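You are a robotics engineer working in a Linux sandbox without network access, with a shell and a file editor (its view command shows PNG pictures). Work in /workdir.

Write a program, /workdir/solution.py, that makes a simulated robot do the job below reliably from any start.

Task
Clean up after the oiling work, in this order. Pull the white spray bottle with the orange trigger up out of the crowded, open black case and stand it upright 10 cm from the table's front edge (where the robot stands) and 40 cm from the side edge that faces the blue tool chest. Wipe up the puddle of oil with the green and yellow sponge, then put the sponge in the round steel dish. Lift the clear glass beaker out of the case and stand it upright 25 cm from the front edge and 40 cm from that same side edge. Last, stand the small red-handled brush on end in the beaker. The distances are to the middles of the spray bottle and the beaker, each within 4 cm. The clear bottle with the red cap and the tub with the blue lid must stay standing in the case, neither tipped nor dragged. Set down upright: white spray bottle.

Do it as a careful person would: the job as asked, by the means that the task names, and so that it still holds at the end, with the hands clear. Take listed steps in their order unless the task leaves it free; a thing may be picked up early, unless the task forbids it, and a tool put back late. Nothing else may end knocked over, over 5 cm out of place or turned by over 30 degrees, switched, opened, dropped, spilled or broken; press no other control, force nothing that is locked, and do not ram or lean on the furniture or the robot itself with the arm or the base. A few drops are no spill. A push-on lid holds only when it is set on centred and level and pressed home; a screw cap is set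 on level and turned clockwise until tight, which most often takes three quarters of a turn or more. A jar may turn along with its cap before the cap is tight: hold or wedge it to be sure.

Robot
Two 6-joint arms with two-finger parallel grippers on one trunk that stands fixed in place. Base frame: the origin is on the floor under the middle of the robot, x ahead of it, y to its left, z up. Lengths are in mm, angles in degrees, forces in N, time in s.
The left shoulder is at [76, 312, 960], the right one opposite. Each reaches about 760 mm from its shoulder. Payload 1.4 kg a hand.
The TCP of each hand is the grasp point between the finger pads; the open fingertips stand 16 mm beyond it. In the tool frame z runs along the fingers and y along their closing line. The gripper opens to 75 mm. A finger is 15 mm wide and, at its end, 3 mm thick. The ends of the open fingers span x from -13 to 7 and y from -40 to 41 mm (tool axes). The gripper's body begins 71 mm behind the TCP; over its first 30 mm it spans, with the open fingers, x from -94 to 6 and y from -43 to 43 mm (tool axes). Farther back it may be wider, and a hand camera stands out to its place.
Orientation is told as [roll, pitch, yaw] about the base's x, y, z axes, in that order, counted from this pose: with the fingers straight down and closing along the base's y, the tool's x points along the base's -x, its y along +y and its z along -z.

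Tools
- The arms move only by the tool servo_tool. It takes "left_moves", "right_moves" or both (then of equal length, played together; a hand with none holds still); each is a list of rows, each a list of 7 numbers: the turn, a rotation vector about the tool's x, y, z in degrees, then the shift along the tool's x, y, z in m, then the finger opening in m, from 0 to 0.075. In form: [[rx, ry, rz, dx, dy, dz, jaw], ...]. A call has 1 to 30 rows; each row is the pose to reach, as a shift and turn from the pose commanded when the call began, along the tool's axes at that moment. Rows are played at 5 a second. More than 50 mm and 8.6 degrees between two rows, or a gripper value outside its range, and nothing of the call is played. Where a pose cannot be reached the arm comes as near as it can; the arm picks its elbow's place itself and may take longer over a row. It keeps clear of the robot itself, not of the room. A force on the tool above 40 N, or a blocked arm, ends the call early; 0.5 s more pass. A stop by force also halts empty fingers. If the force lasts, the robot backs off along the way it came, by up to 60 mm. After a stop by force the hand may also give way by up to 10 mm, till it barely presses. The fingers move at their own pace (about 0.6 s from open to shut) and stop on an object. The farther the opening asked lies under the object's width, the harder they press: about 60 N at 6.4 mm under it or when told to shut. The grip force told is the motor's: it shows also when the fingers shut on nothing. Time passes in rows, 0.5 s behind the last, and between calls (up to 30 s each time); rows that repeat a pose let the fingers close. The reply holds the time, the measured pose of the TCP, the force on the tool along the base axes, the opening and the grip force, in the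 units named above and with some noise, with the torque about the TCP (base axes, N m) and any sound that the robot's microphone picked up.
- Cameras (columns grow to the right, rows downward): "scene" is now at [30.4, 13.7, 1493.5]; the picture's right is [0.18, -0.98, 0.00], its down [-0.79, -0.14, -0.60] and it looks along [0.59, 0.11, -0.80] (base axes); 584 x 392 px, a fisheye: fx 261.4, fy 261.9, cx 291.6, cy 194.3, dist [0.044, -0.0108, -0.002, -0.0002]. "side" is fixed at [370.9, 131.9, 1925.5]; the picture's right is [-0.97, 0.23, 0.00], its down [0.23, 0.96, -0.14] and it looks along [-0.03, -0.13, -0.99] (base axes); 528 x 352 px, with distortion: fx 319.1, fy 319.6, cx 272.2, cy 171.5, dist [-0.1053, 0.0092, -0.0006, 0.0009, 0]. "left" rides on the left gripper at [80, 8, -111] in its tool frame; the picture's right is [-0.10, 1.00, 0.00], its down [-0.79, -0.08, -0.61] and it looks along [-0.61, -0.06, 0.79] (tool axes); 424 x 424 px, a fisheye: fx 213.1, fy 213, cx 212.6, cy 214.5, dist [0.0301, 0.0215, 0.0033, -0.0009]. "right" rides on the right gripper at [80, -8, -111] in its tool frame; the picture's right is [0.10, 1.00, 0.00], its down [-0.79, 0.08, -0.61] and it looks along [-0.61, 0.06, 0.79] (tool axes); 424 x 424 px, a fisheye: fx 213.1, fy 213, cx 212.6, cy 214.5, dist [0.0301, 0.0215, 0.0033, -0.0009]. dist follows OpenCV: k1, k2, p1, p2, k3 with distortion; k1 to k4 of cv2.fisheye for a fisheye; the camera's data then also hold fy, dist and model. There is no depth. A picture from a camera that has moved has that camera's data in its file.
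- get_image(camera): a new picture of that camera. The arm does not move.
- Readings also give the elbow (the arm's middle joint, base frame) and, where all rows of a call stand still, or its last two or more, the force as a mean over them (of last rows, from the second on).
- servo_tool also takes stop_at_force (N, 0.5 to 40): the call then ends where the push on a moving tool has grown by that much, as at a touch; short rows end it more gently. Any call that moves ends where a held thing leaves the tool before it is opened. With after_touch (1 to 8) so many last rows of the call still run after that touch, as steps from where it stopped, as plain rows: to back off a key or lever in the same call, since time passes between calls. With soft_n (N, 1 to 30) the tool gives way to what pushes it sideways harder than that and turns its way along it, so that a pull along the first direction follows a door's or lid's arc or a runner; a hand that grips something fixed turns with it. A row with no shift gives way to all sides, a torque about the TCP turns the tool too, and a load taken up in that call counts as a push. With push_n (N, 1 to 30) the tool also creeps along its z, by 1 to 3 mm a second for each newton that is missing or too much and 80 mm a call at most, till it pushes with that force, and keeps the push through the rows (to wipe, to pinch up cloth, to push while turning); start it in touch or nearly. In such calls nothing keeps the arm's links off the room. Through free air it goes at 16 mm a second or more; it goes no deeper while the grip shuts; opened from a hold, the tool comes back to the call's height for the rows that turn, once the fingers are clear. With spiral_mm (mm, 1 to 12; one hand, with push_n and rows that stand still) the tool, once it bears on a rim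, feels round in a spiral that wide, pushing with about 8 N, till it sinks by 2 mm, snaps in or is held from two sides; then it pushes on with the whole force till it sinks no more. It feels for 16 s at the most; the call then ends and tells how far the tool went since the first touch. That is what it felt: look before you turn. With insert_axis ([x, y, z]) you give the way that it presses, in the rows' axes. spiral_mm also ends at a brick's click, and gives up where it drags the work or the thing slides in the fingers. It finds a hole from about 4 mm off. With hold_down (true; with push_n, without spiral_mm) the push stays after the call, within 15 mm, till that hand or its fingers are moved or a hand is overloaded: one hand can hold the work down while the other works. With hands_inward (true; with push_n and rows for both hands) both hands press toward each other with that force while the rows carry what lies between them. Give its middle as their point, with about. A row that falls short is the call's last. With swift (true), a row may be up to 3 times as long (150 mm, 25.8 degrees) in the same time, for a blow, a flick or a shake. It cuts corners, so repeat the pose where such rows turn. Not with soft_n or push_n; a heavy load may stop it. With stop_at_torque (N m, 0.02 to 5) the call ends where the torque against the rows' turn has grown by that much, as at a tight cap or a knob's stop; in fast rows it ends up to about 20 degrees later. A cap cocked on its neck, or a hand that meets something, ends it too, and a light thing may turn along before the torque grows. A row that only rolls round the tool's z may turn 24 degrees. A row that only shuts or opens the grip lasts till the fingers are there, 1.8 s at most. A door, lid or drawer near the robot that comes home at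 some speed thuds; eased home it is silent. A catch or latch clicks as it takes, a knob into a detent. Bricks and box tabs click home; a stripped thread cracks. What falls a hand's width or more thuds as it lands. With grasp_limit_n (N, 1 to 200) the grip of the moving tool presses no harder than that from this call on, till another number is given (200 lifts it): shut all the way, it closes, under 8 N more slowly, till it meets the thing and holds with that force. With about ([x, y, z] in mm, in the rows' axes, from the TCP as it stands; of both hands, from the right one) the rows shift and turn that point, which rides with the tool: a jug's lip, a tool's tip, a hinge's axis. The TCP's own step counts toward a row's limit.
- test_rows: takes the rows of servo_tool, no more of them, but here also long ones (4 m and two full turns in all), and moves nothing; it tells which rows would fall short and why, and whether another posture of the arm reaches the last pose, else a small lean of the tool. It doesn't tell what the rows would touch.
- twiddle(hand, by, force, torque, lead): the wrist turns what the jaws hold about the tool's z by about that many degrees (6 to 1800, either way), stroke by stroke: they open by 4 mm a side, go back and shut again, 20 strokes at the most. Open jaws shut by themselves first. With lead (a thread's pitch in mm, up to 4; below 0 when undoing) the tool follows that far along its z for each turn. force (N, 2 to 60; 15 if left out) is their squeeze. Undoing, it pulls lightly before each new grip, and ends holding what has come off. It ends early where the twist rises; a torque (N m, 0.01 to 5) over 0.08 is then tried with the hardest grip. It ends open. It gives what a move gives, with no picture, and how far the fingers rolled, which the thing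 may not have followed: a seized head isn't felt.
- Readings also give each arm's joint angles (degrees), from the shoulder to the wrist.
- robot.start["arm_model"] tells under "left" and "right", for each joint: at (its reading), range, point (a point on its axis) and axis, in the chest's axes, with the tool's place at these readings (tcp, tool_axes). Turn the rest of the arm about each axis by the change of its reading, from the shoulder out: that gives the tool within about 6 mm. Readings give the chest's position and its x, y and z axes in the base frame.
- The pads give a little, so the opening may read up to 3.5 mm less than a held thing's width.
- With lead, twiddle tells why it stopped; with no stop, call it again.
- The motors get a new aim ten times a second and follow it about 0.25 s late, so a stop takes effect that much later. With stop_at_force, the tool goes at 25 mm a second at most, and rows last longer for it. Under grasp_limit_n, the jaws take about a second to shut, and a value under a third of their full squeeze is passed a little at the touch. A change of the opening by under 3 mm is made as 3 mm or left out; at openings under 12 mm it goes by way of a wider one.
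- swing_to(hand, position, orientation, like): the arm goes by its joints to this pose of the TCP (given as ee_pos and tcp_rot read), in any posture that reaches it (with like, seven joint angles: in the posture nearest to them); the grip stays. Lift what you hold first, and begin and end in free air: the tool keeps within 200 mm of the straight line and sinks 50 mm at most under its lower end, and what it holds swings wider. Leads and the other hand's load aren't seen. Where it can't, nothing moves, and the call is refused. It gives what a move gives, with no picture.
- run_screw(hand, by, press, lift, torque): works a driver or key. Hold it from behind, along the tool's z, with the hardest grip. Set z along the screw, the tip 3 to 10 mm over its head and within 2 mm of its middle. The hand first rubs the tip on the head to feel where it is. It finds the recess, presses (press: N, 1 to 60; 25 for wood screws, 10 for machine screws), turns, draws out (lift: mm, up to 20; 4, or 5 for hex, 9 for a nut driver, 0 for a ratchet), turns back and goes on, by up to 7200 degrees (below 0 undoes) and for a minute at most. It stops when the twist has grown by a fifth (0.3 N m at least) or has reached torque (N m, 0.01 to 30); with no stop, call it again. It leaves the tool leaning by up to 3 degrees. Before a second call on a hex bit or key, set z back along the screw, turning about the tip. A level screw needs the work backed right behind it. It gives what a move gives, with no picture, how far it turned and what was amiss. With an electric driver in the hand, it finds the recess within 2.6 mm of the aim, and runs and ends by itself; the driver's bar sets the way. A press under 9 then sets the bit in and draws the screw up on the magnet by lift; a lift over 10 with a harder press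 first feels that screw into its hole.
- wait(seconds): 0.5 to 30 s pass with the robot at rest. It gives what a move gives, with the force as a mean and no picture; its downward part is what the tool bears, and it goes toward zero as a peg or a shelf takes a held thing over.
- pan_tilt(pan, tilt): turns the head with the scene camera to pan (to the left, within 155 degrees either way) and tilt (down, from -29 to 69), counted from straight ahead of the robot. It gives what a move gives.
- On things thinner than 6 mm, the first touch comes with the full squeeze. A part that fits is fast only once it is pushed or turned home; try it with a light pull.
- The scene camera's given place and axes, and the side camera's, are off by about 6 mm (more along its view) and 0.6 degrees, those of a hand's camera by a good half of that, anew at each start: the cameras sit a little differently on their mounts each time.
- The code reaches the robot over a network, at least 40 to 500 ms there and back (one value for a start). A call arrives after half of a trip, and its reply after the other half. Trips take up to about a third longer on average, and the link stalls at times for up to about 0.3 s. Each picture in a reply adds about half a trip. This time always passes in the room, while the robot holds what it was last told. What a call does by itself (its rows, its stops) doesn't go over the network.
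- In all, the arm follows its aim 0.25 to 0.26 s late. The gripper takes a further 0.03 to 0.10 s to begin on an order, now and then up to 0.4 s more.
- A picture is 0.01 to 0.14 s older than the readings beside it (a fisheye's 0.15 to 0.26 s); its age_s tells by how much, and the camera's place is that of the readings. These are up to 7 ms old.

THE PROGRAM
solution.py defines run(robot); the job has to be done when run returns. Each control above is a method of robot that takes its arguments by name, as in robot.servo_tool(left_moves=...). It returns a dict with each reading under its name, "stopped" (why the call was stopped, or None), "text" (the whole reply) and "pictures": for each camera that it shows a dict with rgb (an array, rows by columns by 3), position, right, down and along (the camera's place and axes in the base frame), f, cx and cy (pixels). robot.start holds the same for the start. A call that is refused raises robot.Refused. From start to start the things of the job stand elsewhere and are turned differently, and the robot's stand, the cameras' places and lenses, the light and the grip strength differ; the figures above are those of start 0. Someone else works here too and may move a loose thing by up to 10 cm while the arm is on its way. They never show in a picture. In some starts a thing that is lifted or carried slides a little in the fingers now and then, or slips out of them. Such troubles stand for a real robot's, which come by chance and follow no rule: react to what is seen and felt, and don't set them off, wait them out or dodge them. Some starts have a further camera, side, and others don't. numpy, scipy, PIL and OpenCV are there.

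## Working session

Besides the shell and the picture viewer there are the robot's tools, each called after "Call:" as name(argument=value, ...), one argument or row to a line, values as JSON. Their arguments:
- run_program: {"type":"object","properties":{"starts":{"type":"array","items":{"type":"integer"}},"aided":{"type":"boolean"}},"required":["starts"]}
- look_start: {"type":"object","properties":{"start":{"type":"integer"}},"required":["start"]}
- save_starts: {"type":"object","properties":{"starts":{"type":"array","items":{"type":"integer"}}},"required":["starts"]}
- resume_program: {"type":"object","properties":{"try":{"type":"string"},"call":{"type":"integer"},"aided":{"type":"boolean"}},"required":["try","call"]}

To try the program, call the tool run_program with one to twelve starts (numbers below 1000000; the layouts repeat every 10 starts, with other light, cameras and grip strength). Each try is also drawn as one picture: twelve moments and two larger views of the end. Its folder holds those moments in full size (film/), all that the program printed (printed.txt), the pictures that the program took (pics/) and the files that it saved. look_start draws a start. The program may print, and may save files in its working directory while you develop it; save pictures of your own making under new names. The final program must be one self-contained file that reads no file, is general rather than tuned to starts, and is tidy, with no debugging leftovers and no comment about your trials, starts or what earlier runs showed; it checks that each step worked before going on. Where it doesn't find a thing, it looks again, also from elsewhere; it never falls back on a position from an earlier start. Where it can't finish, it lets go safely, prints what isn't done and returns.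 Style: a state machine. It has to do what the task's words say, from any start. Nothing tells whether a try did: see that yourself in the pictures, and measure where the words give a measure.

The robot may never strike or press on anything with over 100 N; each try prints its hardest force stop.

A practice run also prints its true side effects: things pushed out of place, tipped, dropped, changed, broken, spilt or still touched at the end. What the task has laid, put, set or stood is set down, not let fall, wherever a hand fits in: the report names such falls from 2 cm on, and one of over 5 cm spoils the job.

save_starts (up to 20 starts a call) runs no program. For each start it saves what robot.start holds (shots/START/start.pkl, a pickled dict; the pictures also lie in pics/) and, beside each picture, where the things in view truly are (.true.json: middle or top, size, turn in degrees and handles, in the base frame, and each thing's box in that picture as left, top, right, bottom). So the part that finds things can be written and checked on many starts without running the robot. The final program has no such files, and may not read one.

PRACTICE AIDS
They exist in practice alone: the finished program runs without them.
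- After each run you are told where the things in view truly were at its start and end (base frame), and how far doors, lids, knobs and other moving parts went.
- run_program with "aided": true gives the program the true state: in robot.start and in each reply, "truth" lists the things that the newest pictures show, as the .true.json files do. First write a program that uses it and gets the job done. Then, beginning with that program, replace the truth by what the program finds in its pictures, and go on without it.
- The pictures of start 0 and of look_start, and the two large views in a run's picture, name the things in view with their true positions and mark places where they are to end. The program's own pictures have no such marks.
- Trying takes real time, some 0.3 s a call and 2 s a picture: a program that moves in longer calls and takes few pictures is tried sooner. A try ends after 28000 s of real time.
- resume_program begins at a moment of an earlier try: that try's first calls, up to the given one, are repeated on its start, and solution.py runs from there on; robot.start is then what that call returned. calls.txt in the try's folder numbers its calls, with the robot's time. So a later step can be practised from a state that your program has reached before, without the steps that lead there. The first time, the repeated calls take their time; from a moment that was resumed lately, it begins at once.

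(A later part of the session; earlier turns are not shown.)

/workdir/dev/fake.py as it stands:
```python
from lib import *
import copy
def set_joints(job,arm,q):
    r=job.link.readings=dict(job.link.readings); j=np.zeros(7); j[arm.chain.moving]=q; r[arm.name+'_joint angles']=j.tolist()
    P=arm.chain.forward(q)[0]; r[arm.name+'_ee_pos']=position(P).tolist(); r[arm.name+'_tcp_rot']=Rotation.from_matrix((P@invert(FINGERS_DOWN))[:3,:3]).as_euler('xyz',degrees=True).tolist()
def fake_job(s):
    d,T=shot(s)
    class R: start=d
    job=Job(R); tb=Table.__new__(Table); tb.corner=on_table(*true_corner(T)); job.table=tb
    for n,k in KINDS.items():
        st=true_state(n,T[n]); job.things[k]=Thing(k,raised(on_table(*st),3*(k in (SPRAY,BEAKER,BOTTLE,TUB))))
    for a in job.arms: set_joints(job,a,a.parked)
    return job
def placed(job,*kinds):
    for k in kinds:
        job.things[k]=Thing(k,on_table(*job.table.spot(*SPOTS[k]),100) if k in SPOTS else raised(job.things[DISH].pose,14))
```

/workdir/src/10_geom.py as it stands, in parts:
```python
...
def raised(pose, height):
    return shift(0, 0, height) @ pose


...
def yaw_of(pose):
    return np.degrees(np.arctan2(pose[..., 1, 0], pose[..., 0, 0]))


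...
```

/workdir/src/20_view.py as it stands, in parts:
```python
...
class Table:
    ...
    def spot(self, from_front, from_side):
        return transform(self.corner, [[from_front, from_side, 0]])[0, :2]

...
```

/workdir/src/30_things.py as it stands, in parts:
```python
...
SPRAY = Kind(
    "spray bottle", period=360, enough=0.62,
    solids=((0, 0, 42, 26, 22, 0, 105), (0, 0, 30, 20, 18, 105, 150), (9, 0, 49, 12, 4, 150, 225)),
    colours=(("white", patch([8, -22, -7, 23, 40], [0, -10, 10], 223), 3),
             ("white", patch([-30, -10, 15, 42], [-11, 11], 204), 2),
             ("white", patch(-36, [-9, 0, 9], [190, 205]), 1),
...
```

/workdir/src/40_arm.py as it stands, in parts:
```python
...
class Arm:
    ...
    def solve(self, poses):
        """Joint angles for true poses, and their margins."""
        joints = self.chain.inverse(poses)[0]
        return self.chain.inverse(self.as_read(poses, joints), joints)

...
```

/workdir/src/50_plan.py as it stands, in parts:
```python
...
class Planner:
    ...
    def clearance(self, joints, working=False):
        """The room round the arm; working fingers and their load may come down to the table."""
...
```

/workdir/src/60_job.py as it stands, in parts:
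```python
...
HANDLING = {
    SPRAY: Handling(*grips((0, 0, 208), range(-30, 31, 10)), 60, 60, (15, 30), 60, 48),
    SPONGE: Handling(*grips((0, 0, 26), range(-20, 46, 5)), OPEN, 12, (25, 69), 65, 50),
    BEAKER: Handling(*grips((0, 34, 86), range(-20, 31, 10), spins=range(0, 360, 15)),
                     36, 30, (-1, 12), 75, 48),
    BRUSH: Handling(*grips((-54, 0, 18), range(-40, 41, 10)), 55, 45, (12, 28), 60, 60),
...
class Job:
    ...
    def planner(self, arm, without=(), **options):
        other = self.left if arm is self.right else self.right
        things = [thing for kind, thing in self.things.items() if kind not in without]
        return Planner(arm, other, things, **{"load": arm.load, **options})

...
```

View /workdir/start0/pics/000_scene.png

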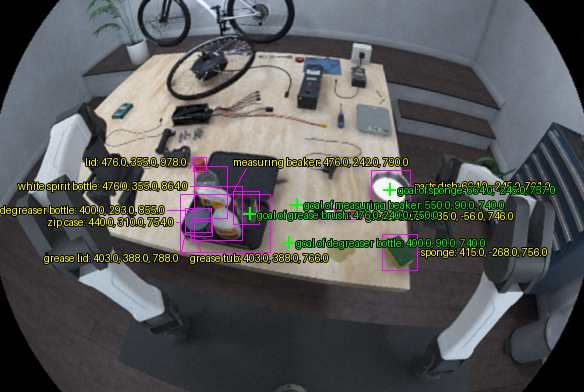

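```bash
cd /workdir && cat runs/011_start2/debug.txt | cut -c1-170 | head -150; ls runs/011_start2/pics | tr '\n' ' '
```

```text
7 sight case 0.83 [395.3 271.8] -1.0 err [ 8.8 -0.6 -0.5]
7 sight clear bottle 0.98 [420.2 309.3] 0.0 err [-3.5 -7.9  0. ]
7 sight spray bottle 0.83 [343.4 239. ] 97.0 err [ -3. -10.   7.]
7 sight tub 0.99 [350.9 348.9] 0.0 err [ 1.  -1.7  0. ]
7 sight sponge 0.83 [ 325.5 -294.2] 33.0 err [-3.7 -0.8  0. ]
7 sight brush 0.86 [508.5 -93.2] -26.0 err [-2.5 -1.   0.4]
7 sight dish 0.82 [ 538.  -281.5] 0.0 err [-2.2 -3.2  0. ]
7 way 0 len 428 lack 0.0 gap 80.2 margin 18.1
9 left look True [82.8  0.5 66. ] jump [-1.   0.2  1.1  1.   7.6 -0.4]
9 sight spray bottle 0.94 [342.6 245.3] 87.0 err [-3.9 -3.8 -3.1]
9 sight clear bottle 0.78 [416.9 304.9] 0.0 err [ -6.9 -12.3   0. ]
9 sight tub 1.0 [352.  352.1] 0.0 err [2.1 1.6 0. ]
9 sight beaker 0.4 [314.1 175.2] 0.0 err [-108.1  -31.     0. ]
9 AID beaker
9 way 0 len 216 lack 0.0 gap 61.5 margin 20.1
11 left look True [67.5  2.5 25.2] jump [-0.  -0.5  0.2 -3.8  0.9  4.2]
11 sight spray bottle 0.9 [346.9 245.2] 90.0 err [ 0.5 -3.8  0.3]
11 sight clear bottle 0.78 [426.9 315.2] 0.0 err [ 3.2 -2.   0. ]
11 sight tub 0.99 [349.4 351. ] 0.0 err [-0.5  0.5  0. ]
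11 sight beaker 0.33 [313.8 175.2] 0.0 err [-108.5  -31.     0. ]
11 AID beaker
11 way 1 len 353 lack 0.0 gap 35.5 margin 20.2
14 left look True [80.6  0.3 23.5] jump [-0.1 -0.1  0.1  1.3  0.7 -0.8]
14 sight spray bottle 0.88 [345.3 245.2] 92.0 err [-1.1 -3.8  2.2]
14 sight clear bottle 0.82 [425.5 315.4] 0.0 err [ 1.7 -1.8  0. ]
14 sight tub 0.97 [348.7 350. ] 0.0 err [-1.2 -0.5  0. ]
14 sight beaker 0.34 [416.4 198.7] 0.0 err [-5.9 -7.5  0. ]
14 grip spray bottle 0.53 [  0.9  -0.   -0.3   3.8  -0.   -1.    0.   -0.   -0.3   0.   -0.9 206.6]
14 way 1 len 377 lack 0.0 gap 35.3 margin 9.2
17 left look True [73.6  1.9 31.8] jump [-0.1 -0.1 -0.4 -1.2 -0.1  0.5]
17 sight spray bottle 0.93 [348. 246.] 89.0 err [ 1.5 -3.  -0.9]
19 above [-0.  -0.  -0.1  0.2 -0.3 -1.1]
23 settled [-0.   0.1 -0.2  0.   0.3 -0.7] [-1.7  0.   0.6]
25 shut [-0.   0.1 -0.2  0.4  0.2 -1.5] [-2.5 -0.9 -1. ] 23.7 57.8
28 lifted [ 0.2  0.4  0.1  1.3  0.3 -1.1] [-0.2 -0.3 -7.2] 23.7
28 put spray bottle 0.01 (array([ 40.1,  19. ,  89.8,  57.8,  75.4, -49.9]), array(30.2))
28 way 1 len 196 lack 3.6 gap 12.9 margin 10.7
31 left look True [81.6  0.9 24.9] jump [ 0.1  0.2  0.  -1.   0.4 -0.7]
33 lower 0.0 [-0.  -0.   0.2  1.  -1.7 37.1] [ 2.1 -1.3 -2.6]
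34 lower 0.0 [ 0.4  0.5  0.  -1.   0.4 16.8] [ 3.  -2.1 -3.1]
35 lower 0.0 [ 0.1  0.1 -0.1  1.1 -0.2 11. ] [ 3.7 -2.4 -4.7]
36 lower 4.5 [-0.  -0.1 -0.1 -0.3 -0.1 10.5] [ 3.1 -3.5 -2. ]
37 lower 9.2 [-0.1 -0.2 -0.1 -0.5  0.2 10.2] [ 5.4 -3.9  3. ]
39 open [-2.2 -1.9 -0.1  5.6 -6.  12.8] [ 3.3 -3.4  0.9]
43 away [-0.1  0.1 -0.1 -0.2 -0.6  1.8]
44 left look True [69.3  0.9 30.1] jump [-0.1  0.  -0.1 -0.9 -0.7 -0.1]
44 sight spray bottle 0.93 [343.8  50.7] 90.0 err [ 1.2 -3.3  0.2]
44 way 0 len 803 lack 0.0 gap 39.5 margin 16.2
47 way 0 len 577 lack 0.0 gap 85.5 margin 17.9
50 right look True [77.5  2.1 18.2] jump [-1.3 -2.8 -2.8 -4.6 15.9 -3.7]
50 sight sponge 0.93 [ 328.8 -292.2] 31.0 err [-0.3  1.2  0. ]
50 sight brush 0.78 [507.6 -96.9] -27.0 err [-3.4 -4.7 -0.4]
50 sight dish 0.52 [ 520.3 -255.1] 0.0 err [-19.9  23.2   0. ]
50 AID dish
50 grip sponge 0.01 [-1.   0.  -0.1 -4.   0.   1.   0.   0.   0.1  0.  -1.  26.3]
50 way 0 len 135 lack 0.0 gap 42.8 margin 21.0
52 right look True [74.3  2.8  6.1] jump [ 0.1  0.2 -0.1 -1.5  0.2  2.1]
52 sight sponge 0.98 [ 326.4 -294.5] 31.0 err [-2.7 -1.1  0. ]
55 above [ 0.   0.2  0.2 -0.3 -0.4 -0.5]
58 settled [ 0.   0.2  0.1 -0.2 -0.   0. ] [-2.1 -0.3  0.8]
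60 shut [-0.   0.3 -0.1 -1.4  0.4 -1. ] [ 0.9 -0.2  2.8] 43.7 7.4
63 lifted [-0.1 -0.1 -0.2  1.  -0.4  0.6] [ 0.2  0.4 -2.3] 40.9
63 wipe 0.0 29.999999999999996 [ 378.8 -141.   344.2 -161.   328.3 -133.4  362.9 -113.4  347.   -85.8  312.3 -105.8]
63 way 1 len 164 lack 0.0 gap 17.7 margin 31.3
66 lower 0.0 [-0.2 -0.3 -0.2  2.4  1.2 26.9] [-0.1  0.5  1.1]
67 lower 0.0 [-0.1 -0.2  0.1 -0.4 -0.6 13.5] [-0.1  0.3  1. ]
68 lower 0.0 [ 0.1  0.7 -0.  -2.6  0.1  7.1] [-3.1 -0.5  1.2]
69 lower 0.0 [ 0.2  0.5  0.  -1.6  0.4  4.2] [-2.8 -0.9  1.9]
70 lower 3.3 [ 0.2  0.3  0.  -0.8  0.5  2.6] [-2.4 -0.8  3.2]
71 lower 0.0 [ 0.   0.2  0.  -0.4  0.  -0.5] [0.5 0.8 5.1]
72 lower 4.3 [ 0.   0.2  0.  -0.2 -0.1 -1.2] [-2.7 -0.4  7.5]
73 lower 7.8 [ 0.   0.2  0.  -0.2  0.  -2.7] [-0.1  0.4  8.3]
78 corner [-1.1  2.1 -0.  -8.8 -5.  -0.1] [-3.8 -2.9  4.5] 40.9
81 corner [-0.6  0.4 -0.  -1.8 -1.3 -1.4] [ 1.8 -2.7  2.9] 41.2
84 corner [ 0.3  0.4 -0.2 -2.4  2.1  1.2] [-5.3 -2.1  3.9] 40.9
88 corner [ 0.1 -0.6 -0.1  2.3  1.5 -0.6] [ 0.7 -2.5  4.4] 40.9
93 corner [ 0.2  0.6 -0.3 -2.6  0.2 -0.1] [2.1 2.6 1.7] 40.9
95 way 0 len 167 lack 0.0 gap 22.1 margin 29.0
97 right look True [69.3  0.6 25.4] jump [ 0.1  0.1  0.3 -1.6 -1.8 -0.2]
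97 left 0 1.0
97 put sponge 0.33 (array([  7.1,  62.8,  57.3,  63.1,  93.7, -85.5]), array(24.9))
97 way 0 len 332 lack 0.0 gap 19.9 margin 16.2
100 right look True [75.5  2.2 12.8] jump [ 0.2  0.4  0.1 -2.8  0.7 -1.5]
100 sight dish 0.39 [ 552.3 -322.5] 0.0 err [ 12.2 -44.2   0. ]
100 AID dish
103 lower 0.0 [-0.1 -0.5  0.   2.6  0.4 40.9] [-0.6  0.   2.1]
104 lower 0.0 [-0.2 -0.  -0.  -0.7 -0.9 26.4] [-0.4 -0.2  1.9]
105 lower 0.0 [ 0.2  0.3 -0.1 -0.1 -0.3 11.4] [-2.9  0.7  1.2]
106 lower 0.0 [ 0.2 -0.1 -0.   0.8  0.3  7.8] [-5.8 -0.8  2.6]
107 lower 0.0 [-0.3 -0.4  0.1  1.3  0.   5.3] [0.4 0.8 3.6]
108 lower 3.4 [-0.2 -0.5 -0.1  1.2 -0.5  3.6] [-3.1  0.5  4. ]
109 lower 8.4 [-0.2 -0.4  0.   1.3 -0.3  3.7] [-4.   0.   4.9]
111 open [-0.   0.7  0.  -2.5 -0.2 -6. ] [-0.1  0.6  1.5]
115 away [ 0.1  0.1 -0.  -2.1 -0.2 -1.7]
116 right look True [78.1  0.6 11.3] jump [ 0.1  0.  -0.  -0.9 -0.4 -0.1]
116 way 0 len 750 lack 0.0 gap 33.2 margin 14.4
119 way 1 len 557 lack 0.0 gap 30.3 margin 16.6
121 left look True [69.5  0.7 37.3] jump [ 0.   0.   0.2 -0.1  0.1 -0.2]
121 sight beaker 0.6 [420.7 199.5] 0.0 err [-1.5 -6.7  0. ]
121 grip beaker 0.13 [ -1.    0.    0.2  -3.9   0.    1.   -0.  -34.   -0.2   0.   -1.   85.3]
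121 way 0 len 97 lack 0.0 gap 41.9 margin 24.3
126 left look True [73.   2.4 16.6] jump [ 0.1  0.1  0.2 -0.8 -0.4 -0.4]
126 sight beaker 0.61 [420.  199.5] 0.0 err [-2.2 -6.7  0. ]
129 above [ 0.   0.2  0.  -1.5  0.  -1. ]
135 settled [ 0.1  0.4 -0.1 -1.7  0.5 -3.2] [ 5.9 -1.6 -0.3]
137 shut [ 0.2  0.3 -0.1 -1.9  0.3 -3.5] [ 4.8 -0.3  0.9] 6.2 48.7
140 lifted [-0.1 -0.1 -0.  -0.4 -0.4  0.6] [ 2.   0.3 -3.2] 6.2
140 put beaker 0.35 (array([ 34.9,  56.9,  55.4,  58.4,  86.7, -26.9]), array(29.6))
140 way 2 len 255 lack 6.0 gap 23.3 margin 17.7
143 left look True [61.7  3.5 23.4] jump [ 0.1 -0.  -0.1 -0.2 -0.6 -0.3]
144 lower 0.0 [-0.1  0.  -0.3  0.5 -1.6 33.8] [ 0.8 -0.1  0.5]
145 lower 0.0 [-0.1  0.2 -0.3  0.  -0.7 21. ] [-1.7  1.3  0.7]
146 lower 0.0 [-0.2 -0.   0.2  0.3 -0.5 11. ] [0.1 0.4 1. ]
147 lower 0.0 [ 0.1  0.1  0.1 -0.5 -0.2  5.3] [-0.3  0.1  0.3]
148 lower 0.0 [-0.   0.1  0.1 -0.9 -0.3  0.6] [0.3 0.2 0.6]
149 lower 3.1 [-0.1 -0.1  0.1 -0.3 -0.3 -1.3] [-0.1  0.   3.4]
150 lower 7.8 [-0.1 -0.1 -0.   0.1  0.2 -1.6] [-1.   0.6  3.3]
152 open [-0.3 -0.6  0.1  2.8 -1.2 -1.7] [-0.9  0.   1.5]
156 away [-0.3 -0.1 -0.1  0.   0.6  2.2]
157 left look True [67.2  3.1 25.7] jump [ 0.  -0.  -0.2 -0.8 -1.1 -0.5]
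157 sight beaker 0.63 [494.9  54.1] 0.0 err [-3.3 -2.9  0. ]
157 way 0 len 910 lack 0.6 gap 29.4 margin 13.9
159 way 0 len 854 lack 0.0 gap 69.4 margin 11.2
163 right look True [77.4  0.8 33.7] jump [-0.  -0.  -0.1  0.2 -2.2 -0.3]
163 sight brush 0.98 [509.2 -92.4] -27.0 err [-1.8 -0.2 -0.4]
163 sight beaker 0.58 [493.6  52.6] 0.0 err [-4.7 -4.4  0. ]
163 grip brush 3.03 [ -1.    0.    0.2 -57.9   0.    1.    0.    0.   -0.2   0.   -1.   17.3]
163 way 0 len 160 lack 0.0 gap 8.8 margin 11.5
166 right look True [70.4  0.5 14.8] jump [-0.2 -0.1 -0.  -0.7 -0.4 -0. ]
166 sight brush 0.93 [508.2 -92.8] -27.0 err [-2.8 -0.7 -0.8]
169 above [-0.   0.  -0.1 -0.   0.  -2.9]
174 settled [-0.   0.  -0.  -0.4 -0.2 -0.7] [-3.5 -1.2  0.5]
176 shut [ 0.   0.1  0.1 -0.7  0.  -0.6] [1.1 1.4 2. ] 22.1 40.3
180 lifted [ 0.   0.1  0.  -1.5 -0.9 -2.2] [ 0.3 -0.3 -2.7] 22.1
181 right look True [66.9  2.  13.3] jump [-0.1 -0.2  0.   0.1  0.1 -0.3]
181 put brush 1.58 (array([ 21.5,  68.5,  53.8,  45. ,  21.1, 103.2]), array(14.8))
181 way 2 len 270 lack 0.0 gap 8.8 margin 14.0
186 right look True [73.5  0.4 40.3] jump [-0.3  0.2 -0.1  0.3  0.4 -2.2]
188 lower 13.3 [  0.8  -1.7   0.4  -0.7  -0.6 109.7] [ 3.4 -0.4  0.6]
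189 lower 0.0 [ 0.1  0.2  0.   0.6 -0.4 96.1] [-12.9  -1.4  -0.7]
190 lower 0.0 [ 0.1 -0.  -0.  -0.1 -0.4 86. ] [0.5 0.1 1.1]
191 lower 0.0 [ 0.2 -0.2  0.1  0.4  0.2 74.1] [-0.6  0.2  1.3]
192 lower 0.0 [-0.   0.3 -0.3 -0.4  1.2 55.4] [-0.3 -0.8  0.5]
193 lower 0.0 [-0.1  0.1  0.   0.3  0.  43. ] [ 1.9 -0.1  0.8]
194 lower 0.0 [ 0.  -0.3  0.1  0.2  0.1 32.4] [0.2 0.  1.4]
195 lower 0.0 [ 0.2 -0.5  0.   0.8  0.7 18. ] [-0.4 -0.9  1.9]
196 lower 0.0 [-0.1 -0.   0.1 -0.3  0.5 12.5] [ 0.8 -0.4  1.9]
197 lower 0.0 [-0.2  0.3  0.1 -0.5 -0.5  7.4] [0.6 1.7 2. ]
198 lower 0.0 [ 1.1  0.2 -0.2 -0.7 -0.4  4.1] [ 1.2 -0.3  1.4]
199 lower 5.0 [ 0.6  0.3  0.2 -1.1  0.6  4.2] [ 0.5 -0.7  0. ]
000_left.json 000_left.png 000_right.json 000_right.png 000_scene.json 000_scene.png 000_side.json 000_side.png 008_scene.json 008_scene.png 009_scene.json 009_scene.png 012_left.json 012_left.png 015_left.json 015_left.png 019_left.json 019_left.png 023_left.json 023_left.png 032_left.json 032_left.png 041_left.json 041_left.png 050_left.json 050_left.png 057_left.json 057_left.png 061_scene.json 061_scene.png 065_right.json 065_right.png 067_right.json 067_right.png 076_right.json 076_right.png 122_right.json 122_right.png 125_right.json 125_right.png 137_right.json 137_right.png 143_right.json 143_right.png 147_scene.json 147_scene.png 149_left.json 149_left.png 155_left.json 155_left.png 166_left.json 166_left.png 174_left.json 174_left.png 182_left.json 182_left.png 189_left.json 189_left.png 191_scene.json 191_scene.png 195_right.json 195_right.png 198_right.json 198_right.png 208_right.json 208_right.png 215_right.json 215_right.png 221_right.json 221_right.png 237_right.json 237_right.png 242_right.json 242_right.png 246_scene.json 246_scene.png 
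```

View /workdir/runs/011_start2/film.png

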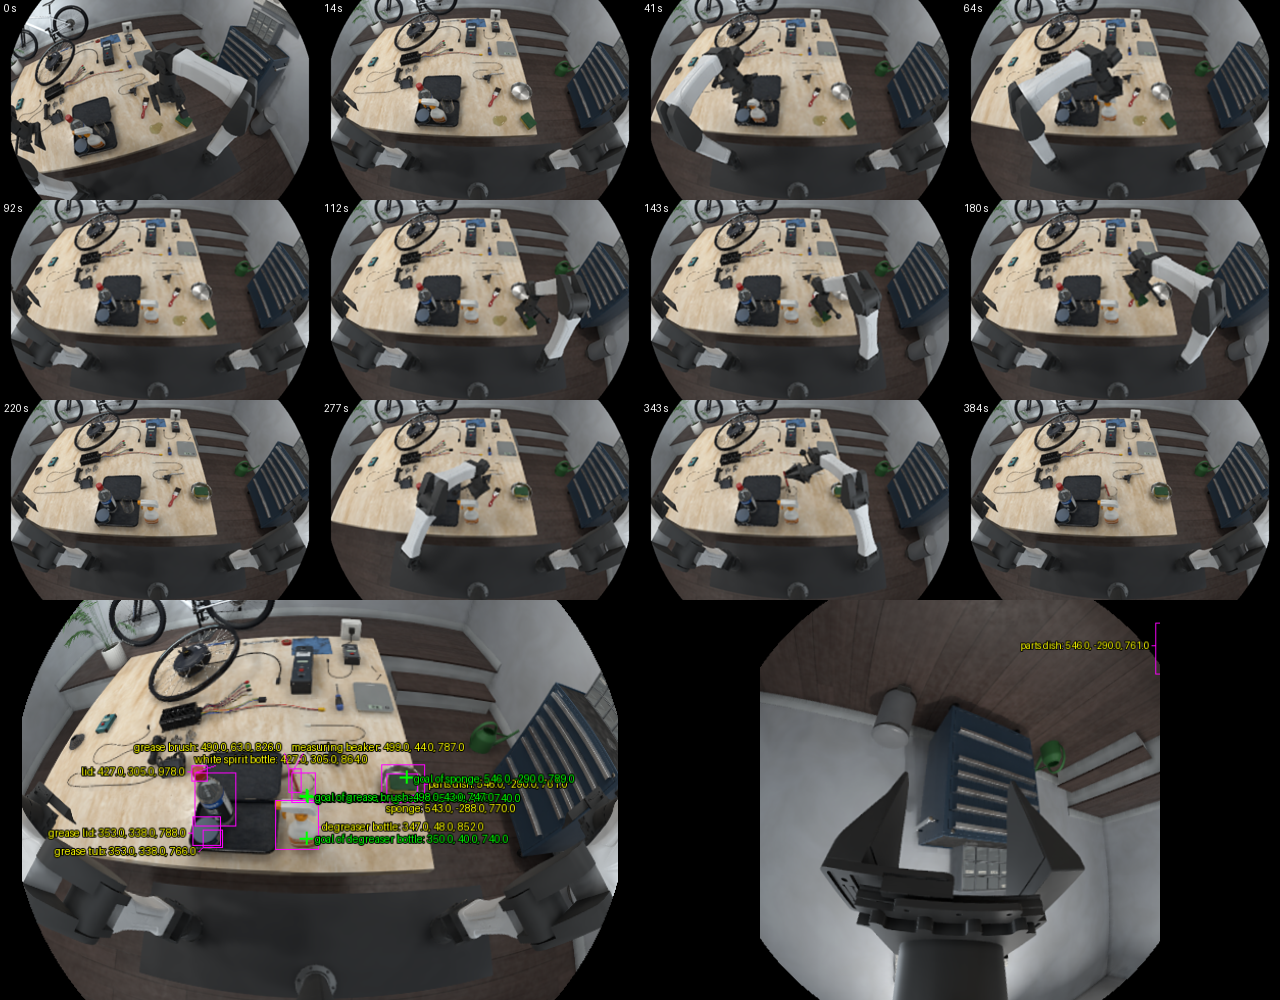

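```bash
cd /workdir/dev && python3 data.py 'measuring beaker'
```

```text
261
155
```

View /workdir/v/a.png

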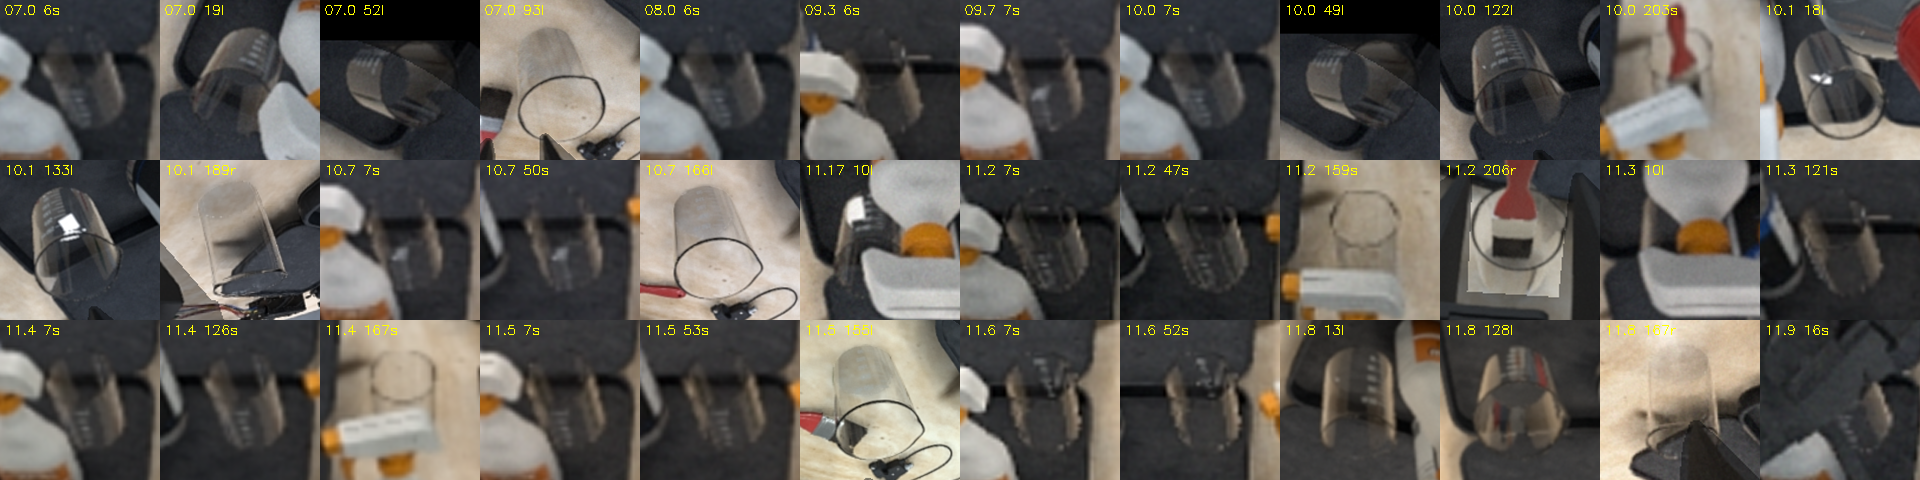

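```bash
cd /workdir/dev && cat > t_b.py <<'E'
from fake import *
for s in range(10):
    job=fake_job(s); L,R=job.arms; h=HANDLING[SPRAY]
    P=job.things[SPRAY].pose; print(s,job.things[SPRAY].place,yaw_of(P).round(),'goal',job.table.spot(100,400))
    for g,c in zip(h.grips,h.costs):
        if c>.21: continue
        q,m=L.solve(np.array([raised(P@g,z) for z in (0,25,40,48,60)])); qr,mr=R.solve(np.array([raised(P@g,z) for z in (0,48)]))
        if s in (3,7,9): print('   ',g[0,:3]*10,'m',m.round(),'q',q[0].round(),'gap',job.planner(L,without=(SPRAY,),jaw=50).clearance(q,True).round(),'R',mr.round())
E
python3 t_b.py
```

```text
0 [400.  286.5] 90.0 goal [400.  90.]
1 [350.  236.5] 90.0 goal [350.  40.]
2 [350.  236.5] 90.0 goal [350.  40.]
3 [350.  236.5] 90.0 goal [350.  40.]
    [-9.4  0.  -3.4] m [22. 16. 13. 11.  9.] q [ -6.   6. 110.  66.  70.  84.] gap [ 0. 10. 21. 27. 38.] R [-436. -453.]
    [-9.8  0.  -1.7] m [21. 15. 12. 10.  7.] q [ -1.   5. 109.  67.  80.  89.] gap [ 2. 18. 29. 37. 44.] R [-406. -424.]
    [-10.   0.   0.] m [19. 13. 10.  8.  5.] q [  5.   5. 107.  69.  90.  95.] gap [11. 26. 37. 41. 50.] R [-373. -393.]
    [-9.8  0.   1.7] m [16. 10.  7.  5.  2.] q [ 10.   6. 104.  72. 100. 100.] gap [21. 34. 42. 46. 53.] R [-336. -359.]
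    [-9.4  0.   3.4] m [11.  6.  3.  1. -8.] q [ 16.   8. 102.  76. 109. 107.] gap [28. 40. 47. 50. 52.] R [-295. -320.]
    [ 9.4 -0.   3.4] m [13.  7.  4.  2. -4.] q [ 29.  16.  98.  75. 107. -60.] gap [34. 46. 51. 51. 51.] R [-115. -165.]
    [ 9.8 -0.   1.7] m [16. 10.  7.  5.  2.] q [ 24.  12. 100.  72.  99. -65.] gap [36. 46. 52. 52. 53.] R [-199. -234.]
    [10. -0. -0.] m [19. 13. 10.  8.  5.] q [ 20.   8. 102.  69.  90. -70.] gap [37. 46. 52. 53. 55.] R [-262. -292.]
    [ 9.8 -0.  -1.7] m [20. 15. 11.  9.  7.] q [ 14.   5. 104.  68.  80. -75.] gap [34. 44. 50. 53. 56.] R [-317. -343.]
    [ 9.4 -0.  -3.4] m [21. 16. 12. 10.  8.] q [  9.   4. 106.  67.  70. -81.] gap [25. 39. 46. 50. 56.] R [-365. -389.]
4 [400.  236.5] 90.0 goal [400.  40.]
5 [400.  236.5] 90.0 goal [400.  40.]
6 [400.  186.5] 90.0 goal [400. -10.]
7 [450.  236.5] 90.0 goal [450.  40.]
    [-9.4  0.  -3.4] m [16. 11.  7.  5.  2.] q [-5. 28. 82. 72. 70. 85.] gap [ 0. 10. 21. 27. 38.] R [-503. -517.]
    [-9.8  0.  -1.7] m [15.  9.  6.  4.  1.] q [-1. 27. 80. 73. 80. 89.] gap [ 2. 18. 29. 37. 44.] R [-480. -495.]
    [-10.   0.   0.] m [13.  7.  3.  1. -9.] q [ 3. 27. 78. 75. 90. 93.] gap [11. 26. 37. 41. 48.] R [-455. -471.]
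    [-9.8  0.   1.7] m [ 10.   4.   0.  -9. -28.] q [  8.  28.  76.  78. 100.  98.] gap [21. 34. 42. 44. 47.] R [-428. -445.]
    [-9.4  0.   3.4] m [  6.   0. -20. -33. -54.] q [ 12.  30.  72.  82. 110. 103.] gap [28. 40. 43. 44. 51.] R [-399. -416.]
    [ 9.4 -0.   3.4] m [  5.  -5. -24. -35. -56.] q [ 22.  37.  68.  83. 108. -67.] gap [34. 45. 46. 46. 51.] R [-272. -298.]
    [ 9.8 -0.   1.7] m [  8.   3.  -6. -17. -36.] q [ 19.  33.  71.  80.  99. -71.] gap [36. 46. 50. 48. 48.] R [-321. -344.]
    [10. -0. -0.] m [ 11.   5.   2.  -3. -21.] q [ 15.  30.  73.  77.  90. -75.] gap [37. 46. 52. 52. 49.] R [-365. -387.]
    [ 9.8 -0.  -1.7] m [13.  7.  4.  2. -9.] q [ 11.  28.  76.  75.  80. -79.] gap [34. 44. 50. 53. 53.] R [-405. -425.]
    [ 9.4 -0.  -3.4] m [14.  9.  5.  3. -1.] q [  6.  26.  78.  74.  70. -83.] gap [25. 39. 46. 50. 55.] R [-443. -461.]
8 [400.  236.5] 90.0 goal [400.  40.]
9 [350.  286.5] 90.0 goal [350.  90.]
    [-9.4  0.  -3.4] m [18. 13.  9.  8.  5.] q [-16.   9. 107.  70.  71.  73.] gap [ 0. 10. 21. 27. 38.] R [-501. -515.]
    [-9.8  0.  -1.7] m [19. 13. 10.  8.  6.] q [-11.   6. 107.  69.  80.  79.] gap [ 2. 18. 29. 37. 44.] R [-474. -489.]
    [-10.   0.   0.] m [19. 13. 10.  8.  5.] q [ -5.   5. 106.  69.  90.  85.] gap [11. 26. 37. 41. 50.] R [-446. -462.]
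    [-9.8  0.   1.7] m [18. 12.  9.  7.  4.] q [  1.   4. 106.  70. 100.  91.] gap [21. 34. 42. 46. 53.] R [-415. -432.]
    [-9.4  0.   3.4] m [16. 10.  7.  5.  2.] q [  6.   5. 105.  72. 110.  97.] gap [28. 40. 47. 50. 55.] R [-382. -400.]
    [ 9.4 -0.   3.4] m [16. 11.  7.  6.  3.] q [ 20.  11. 104.  72. 109. -68.] gap [34. 46. 51. 51. 52.] R [-233. -262.]
    [ 9.8 -0.   1.7] m [18. 12.  9.  7.  4.] q [ 16.   8. 105.  70. 100. -74.] gap [36. 46. 52. 52. 53.] R [-292. -318.]
    [10. -0. -0.] m [19. 13. 10.  8.  5.] q [ 10.   5. 106.  69.  90. -80.] gap [37. 46. 52. 53. 55.] R [-344. -367.]
    [ 9.8 -0.  -1.7] m [19. 13. 10.  8.  5.] q [  5.   4. 106.  69.  80. -85.] gap [34. 44. 50. 53. 56.] R [-391. -412.]
    [ 9.4 -0.  -3.4] m [18. 12.  9.  7.  4.] q [ -1.   4. 106.  70.  70. -91.] gap [25. 39. 47. 50. 56.] R [-433. -453.]
```

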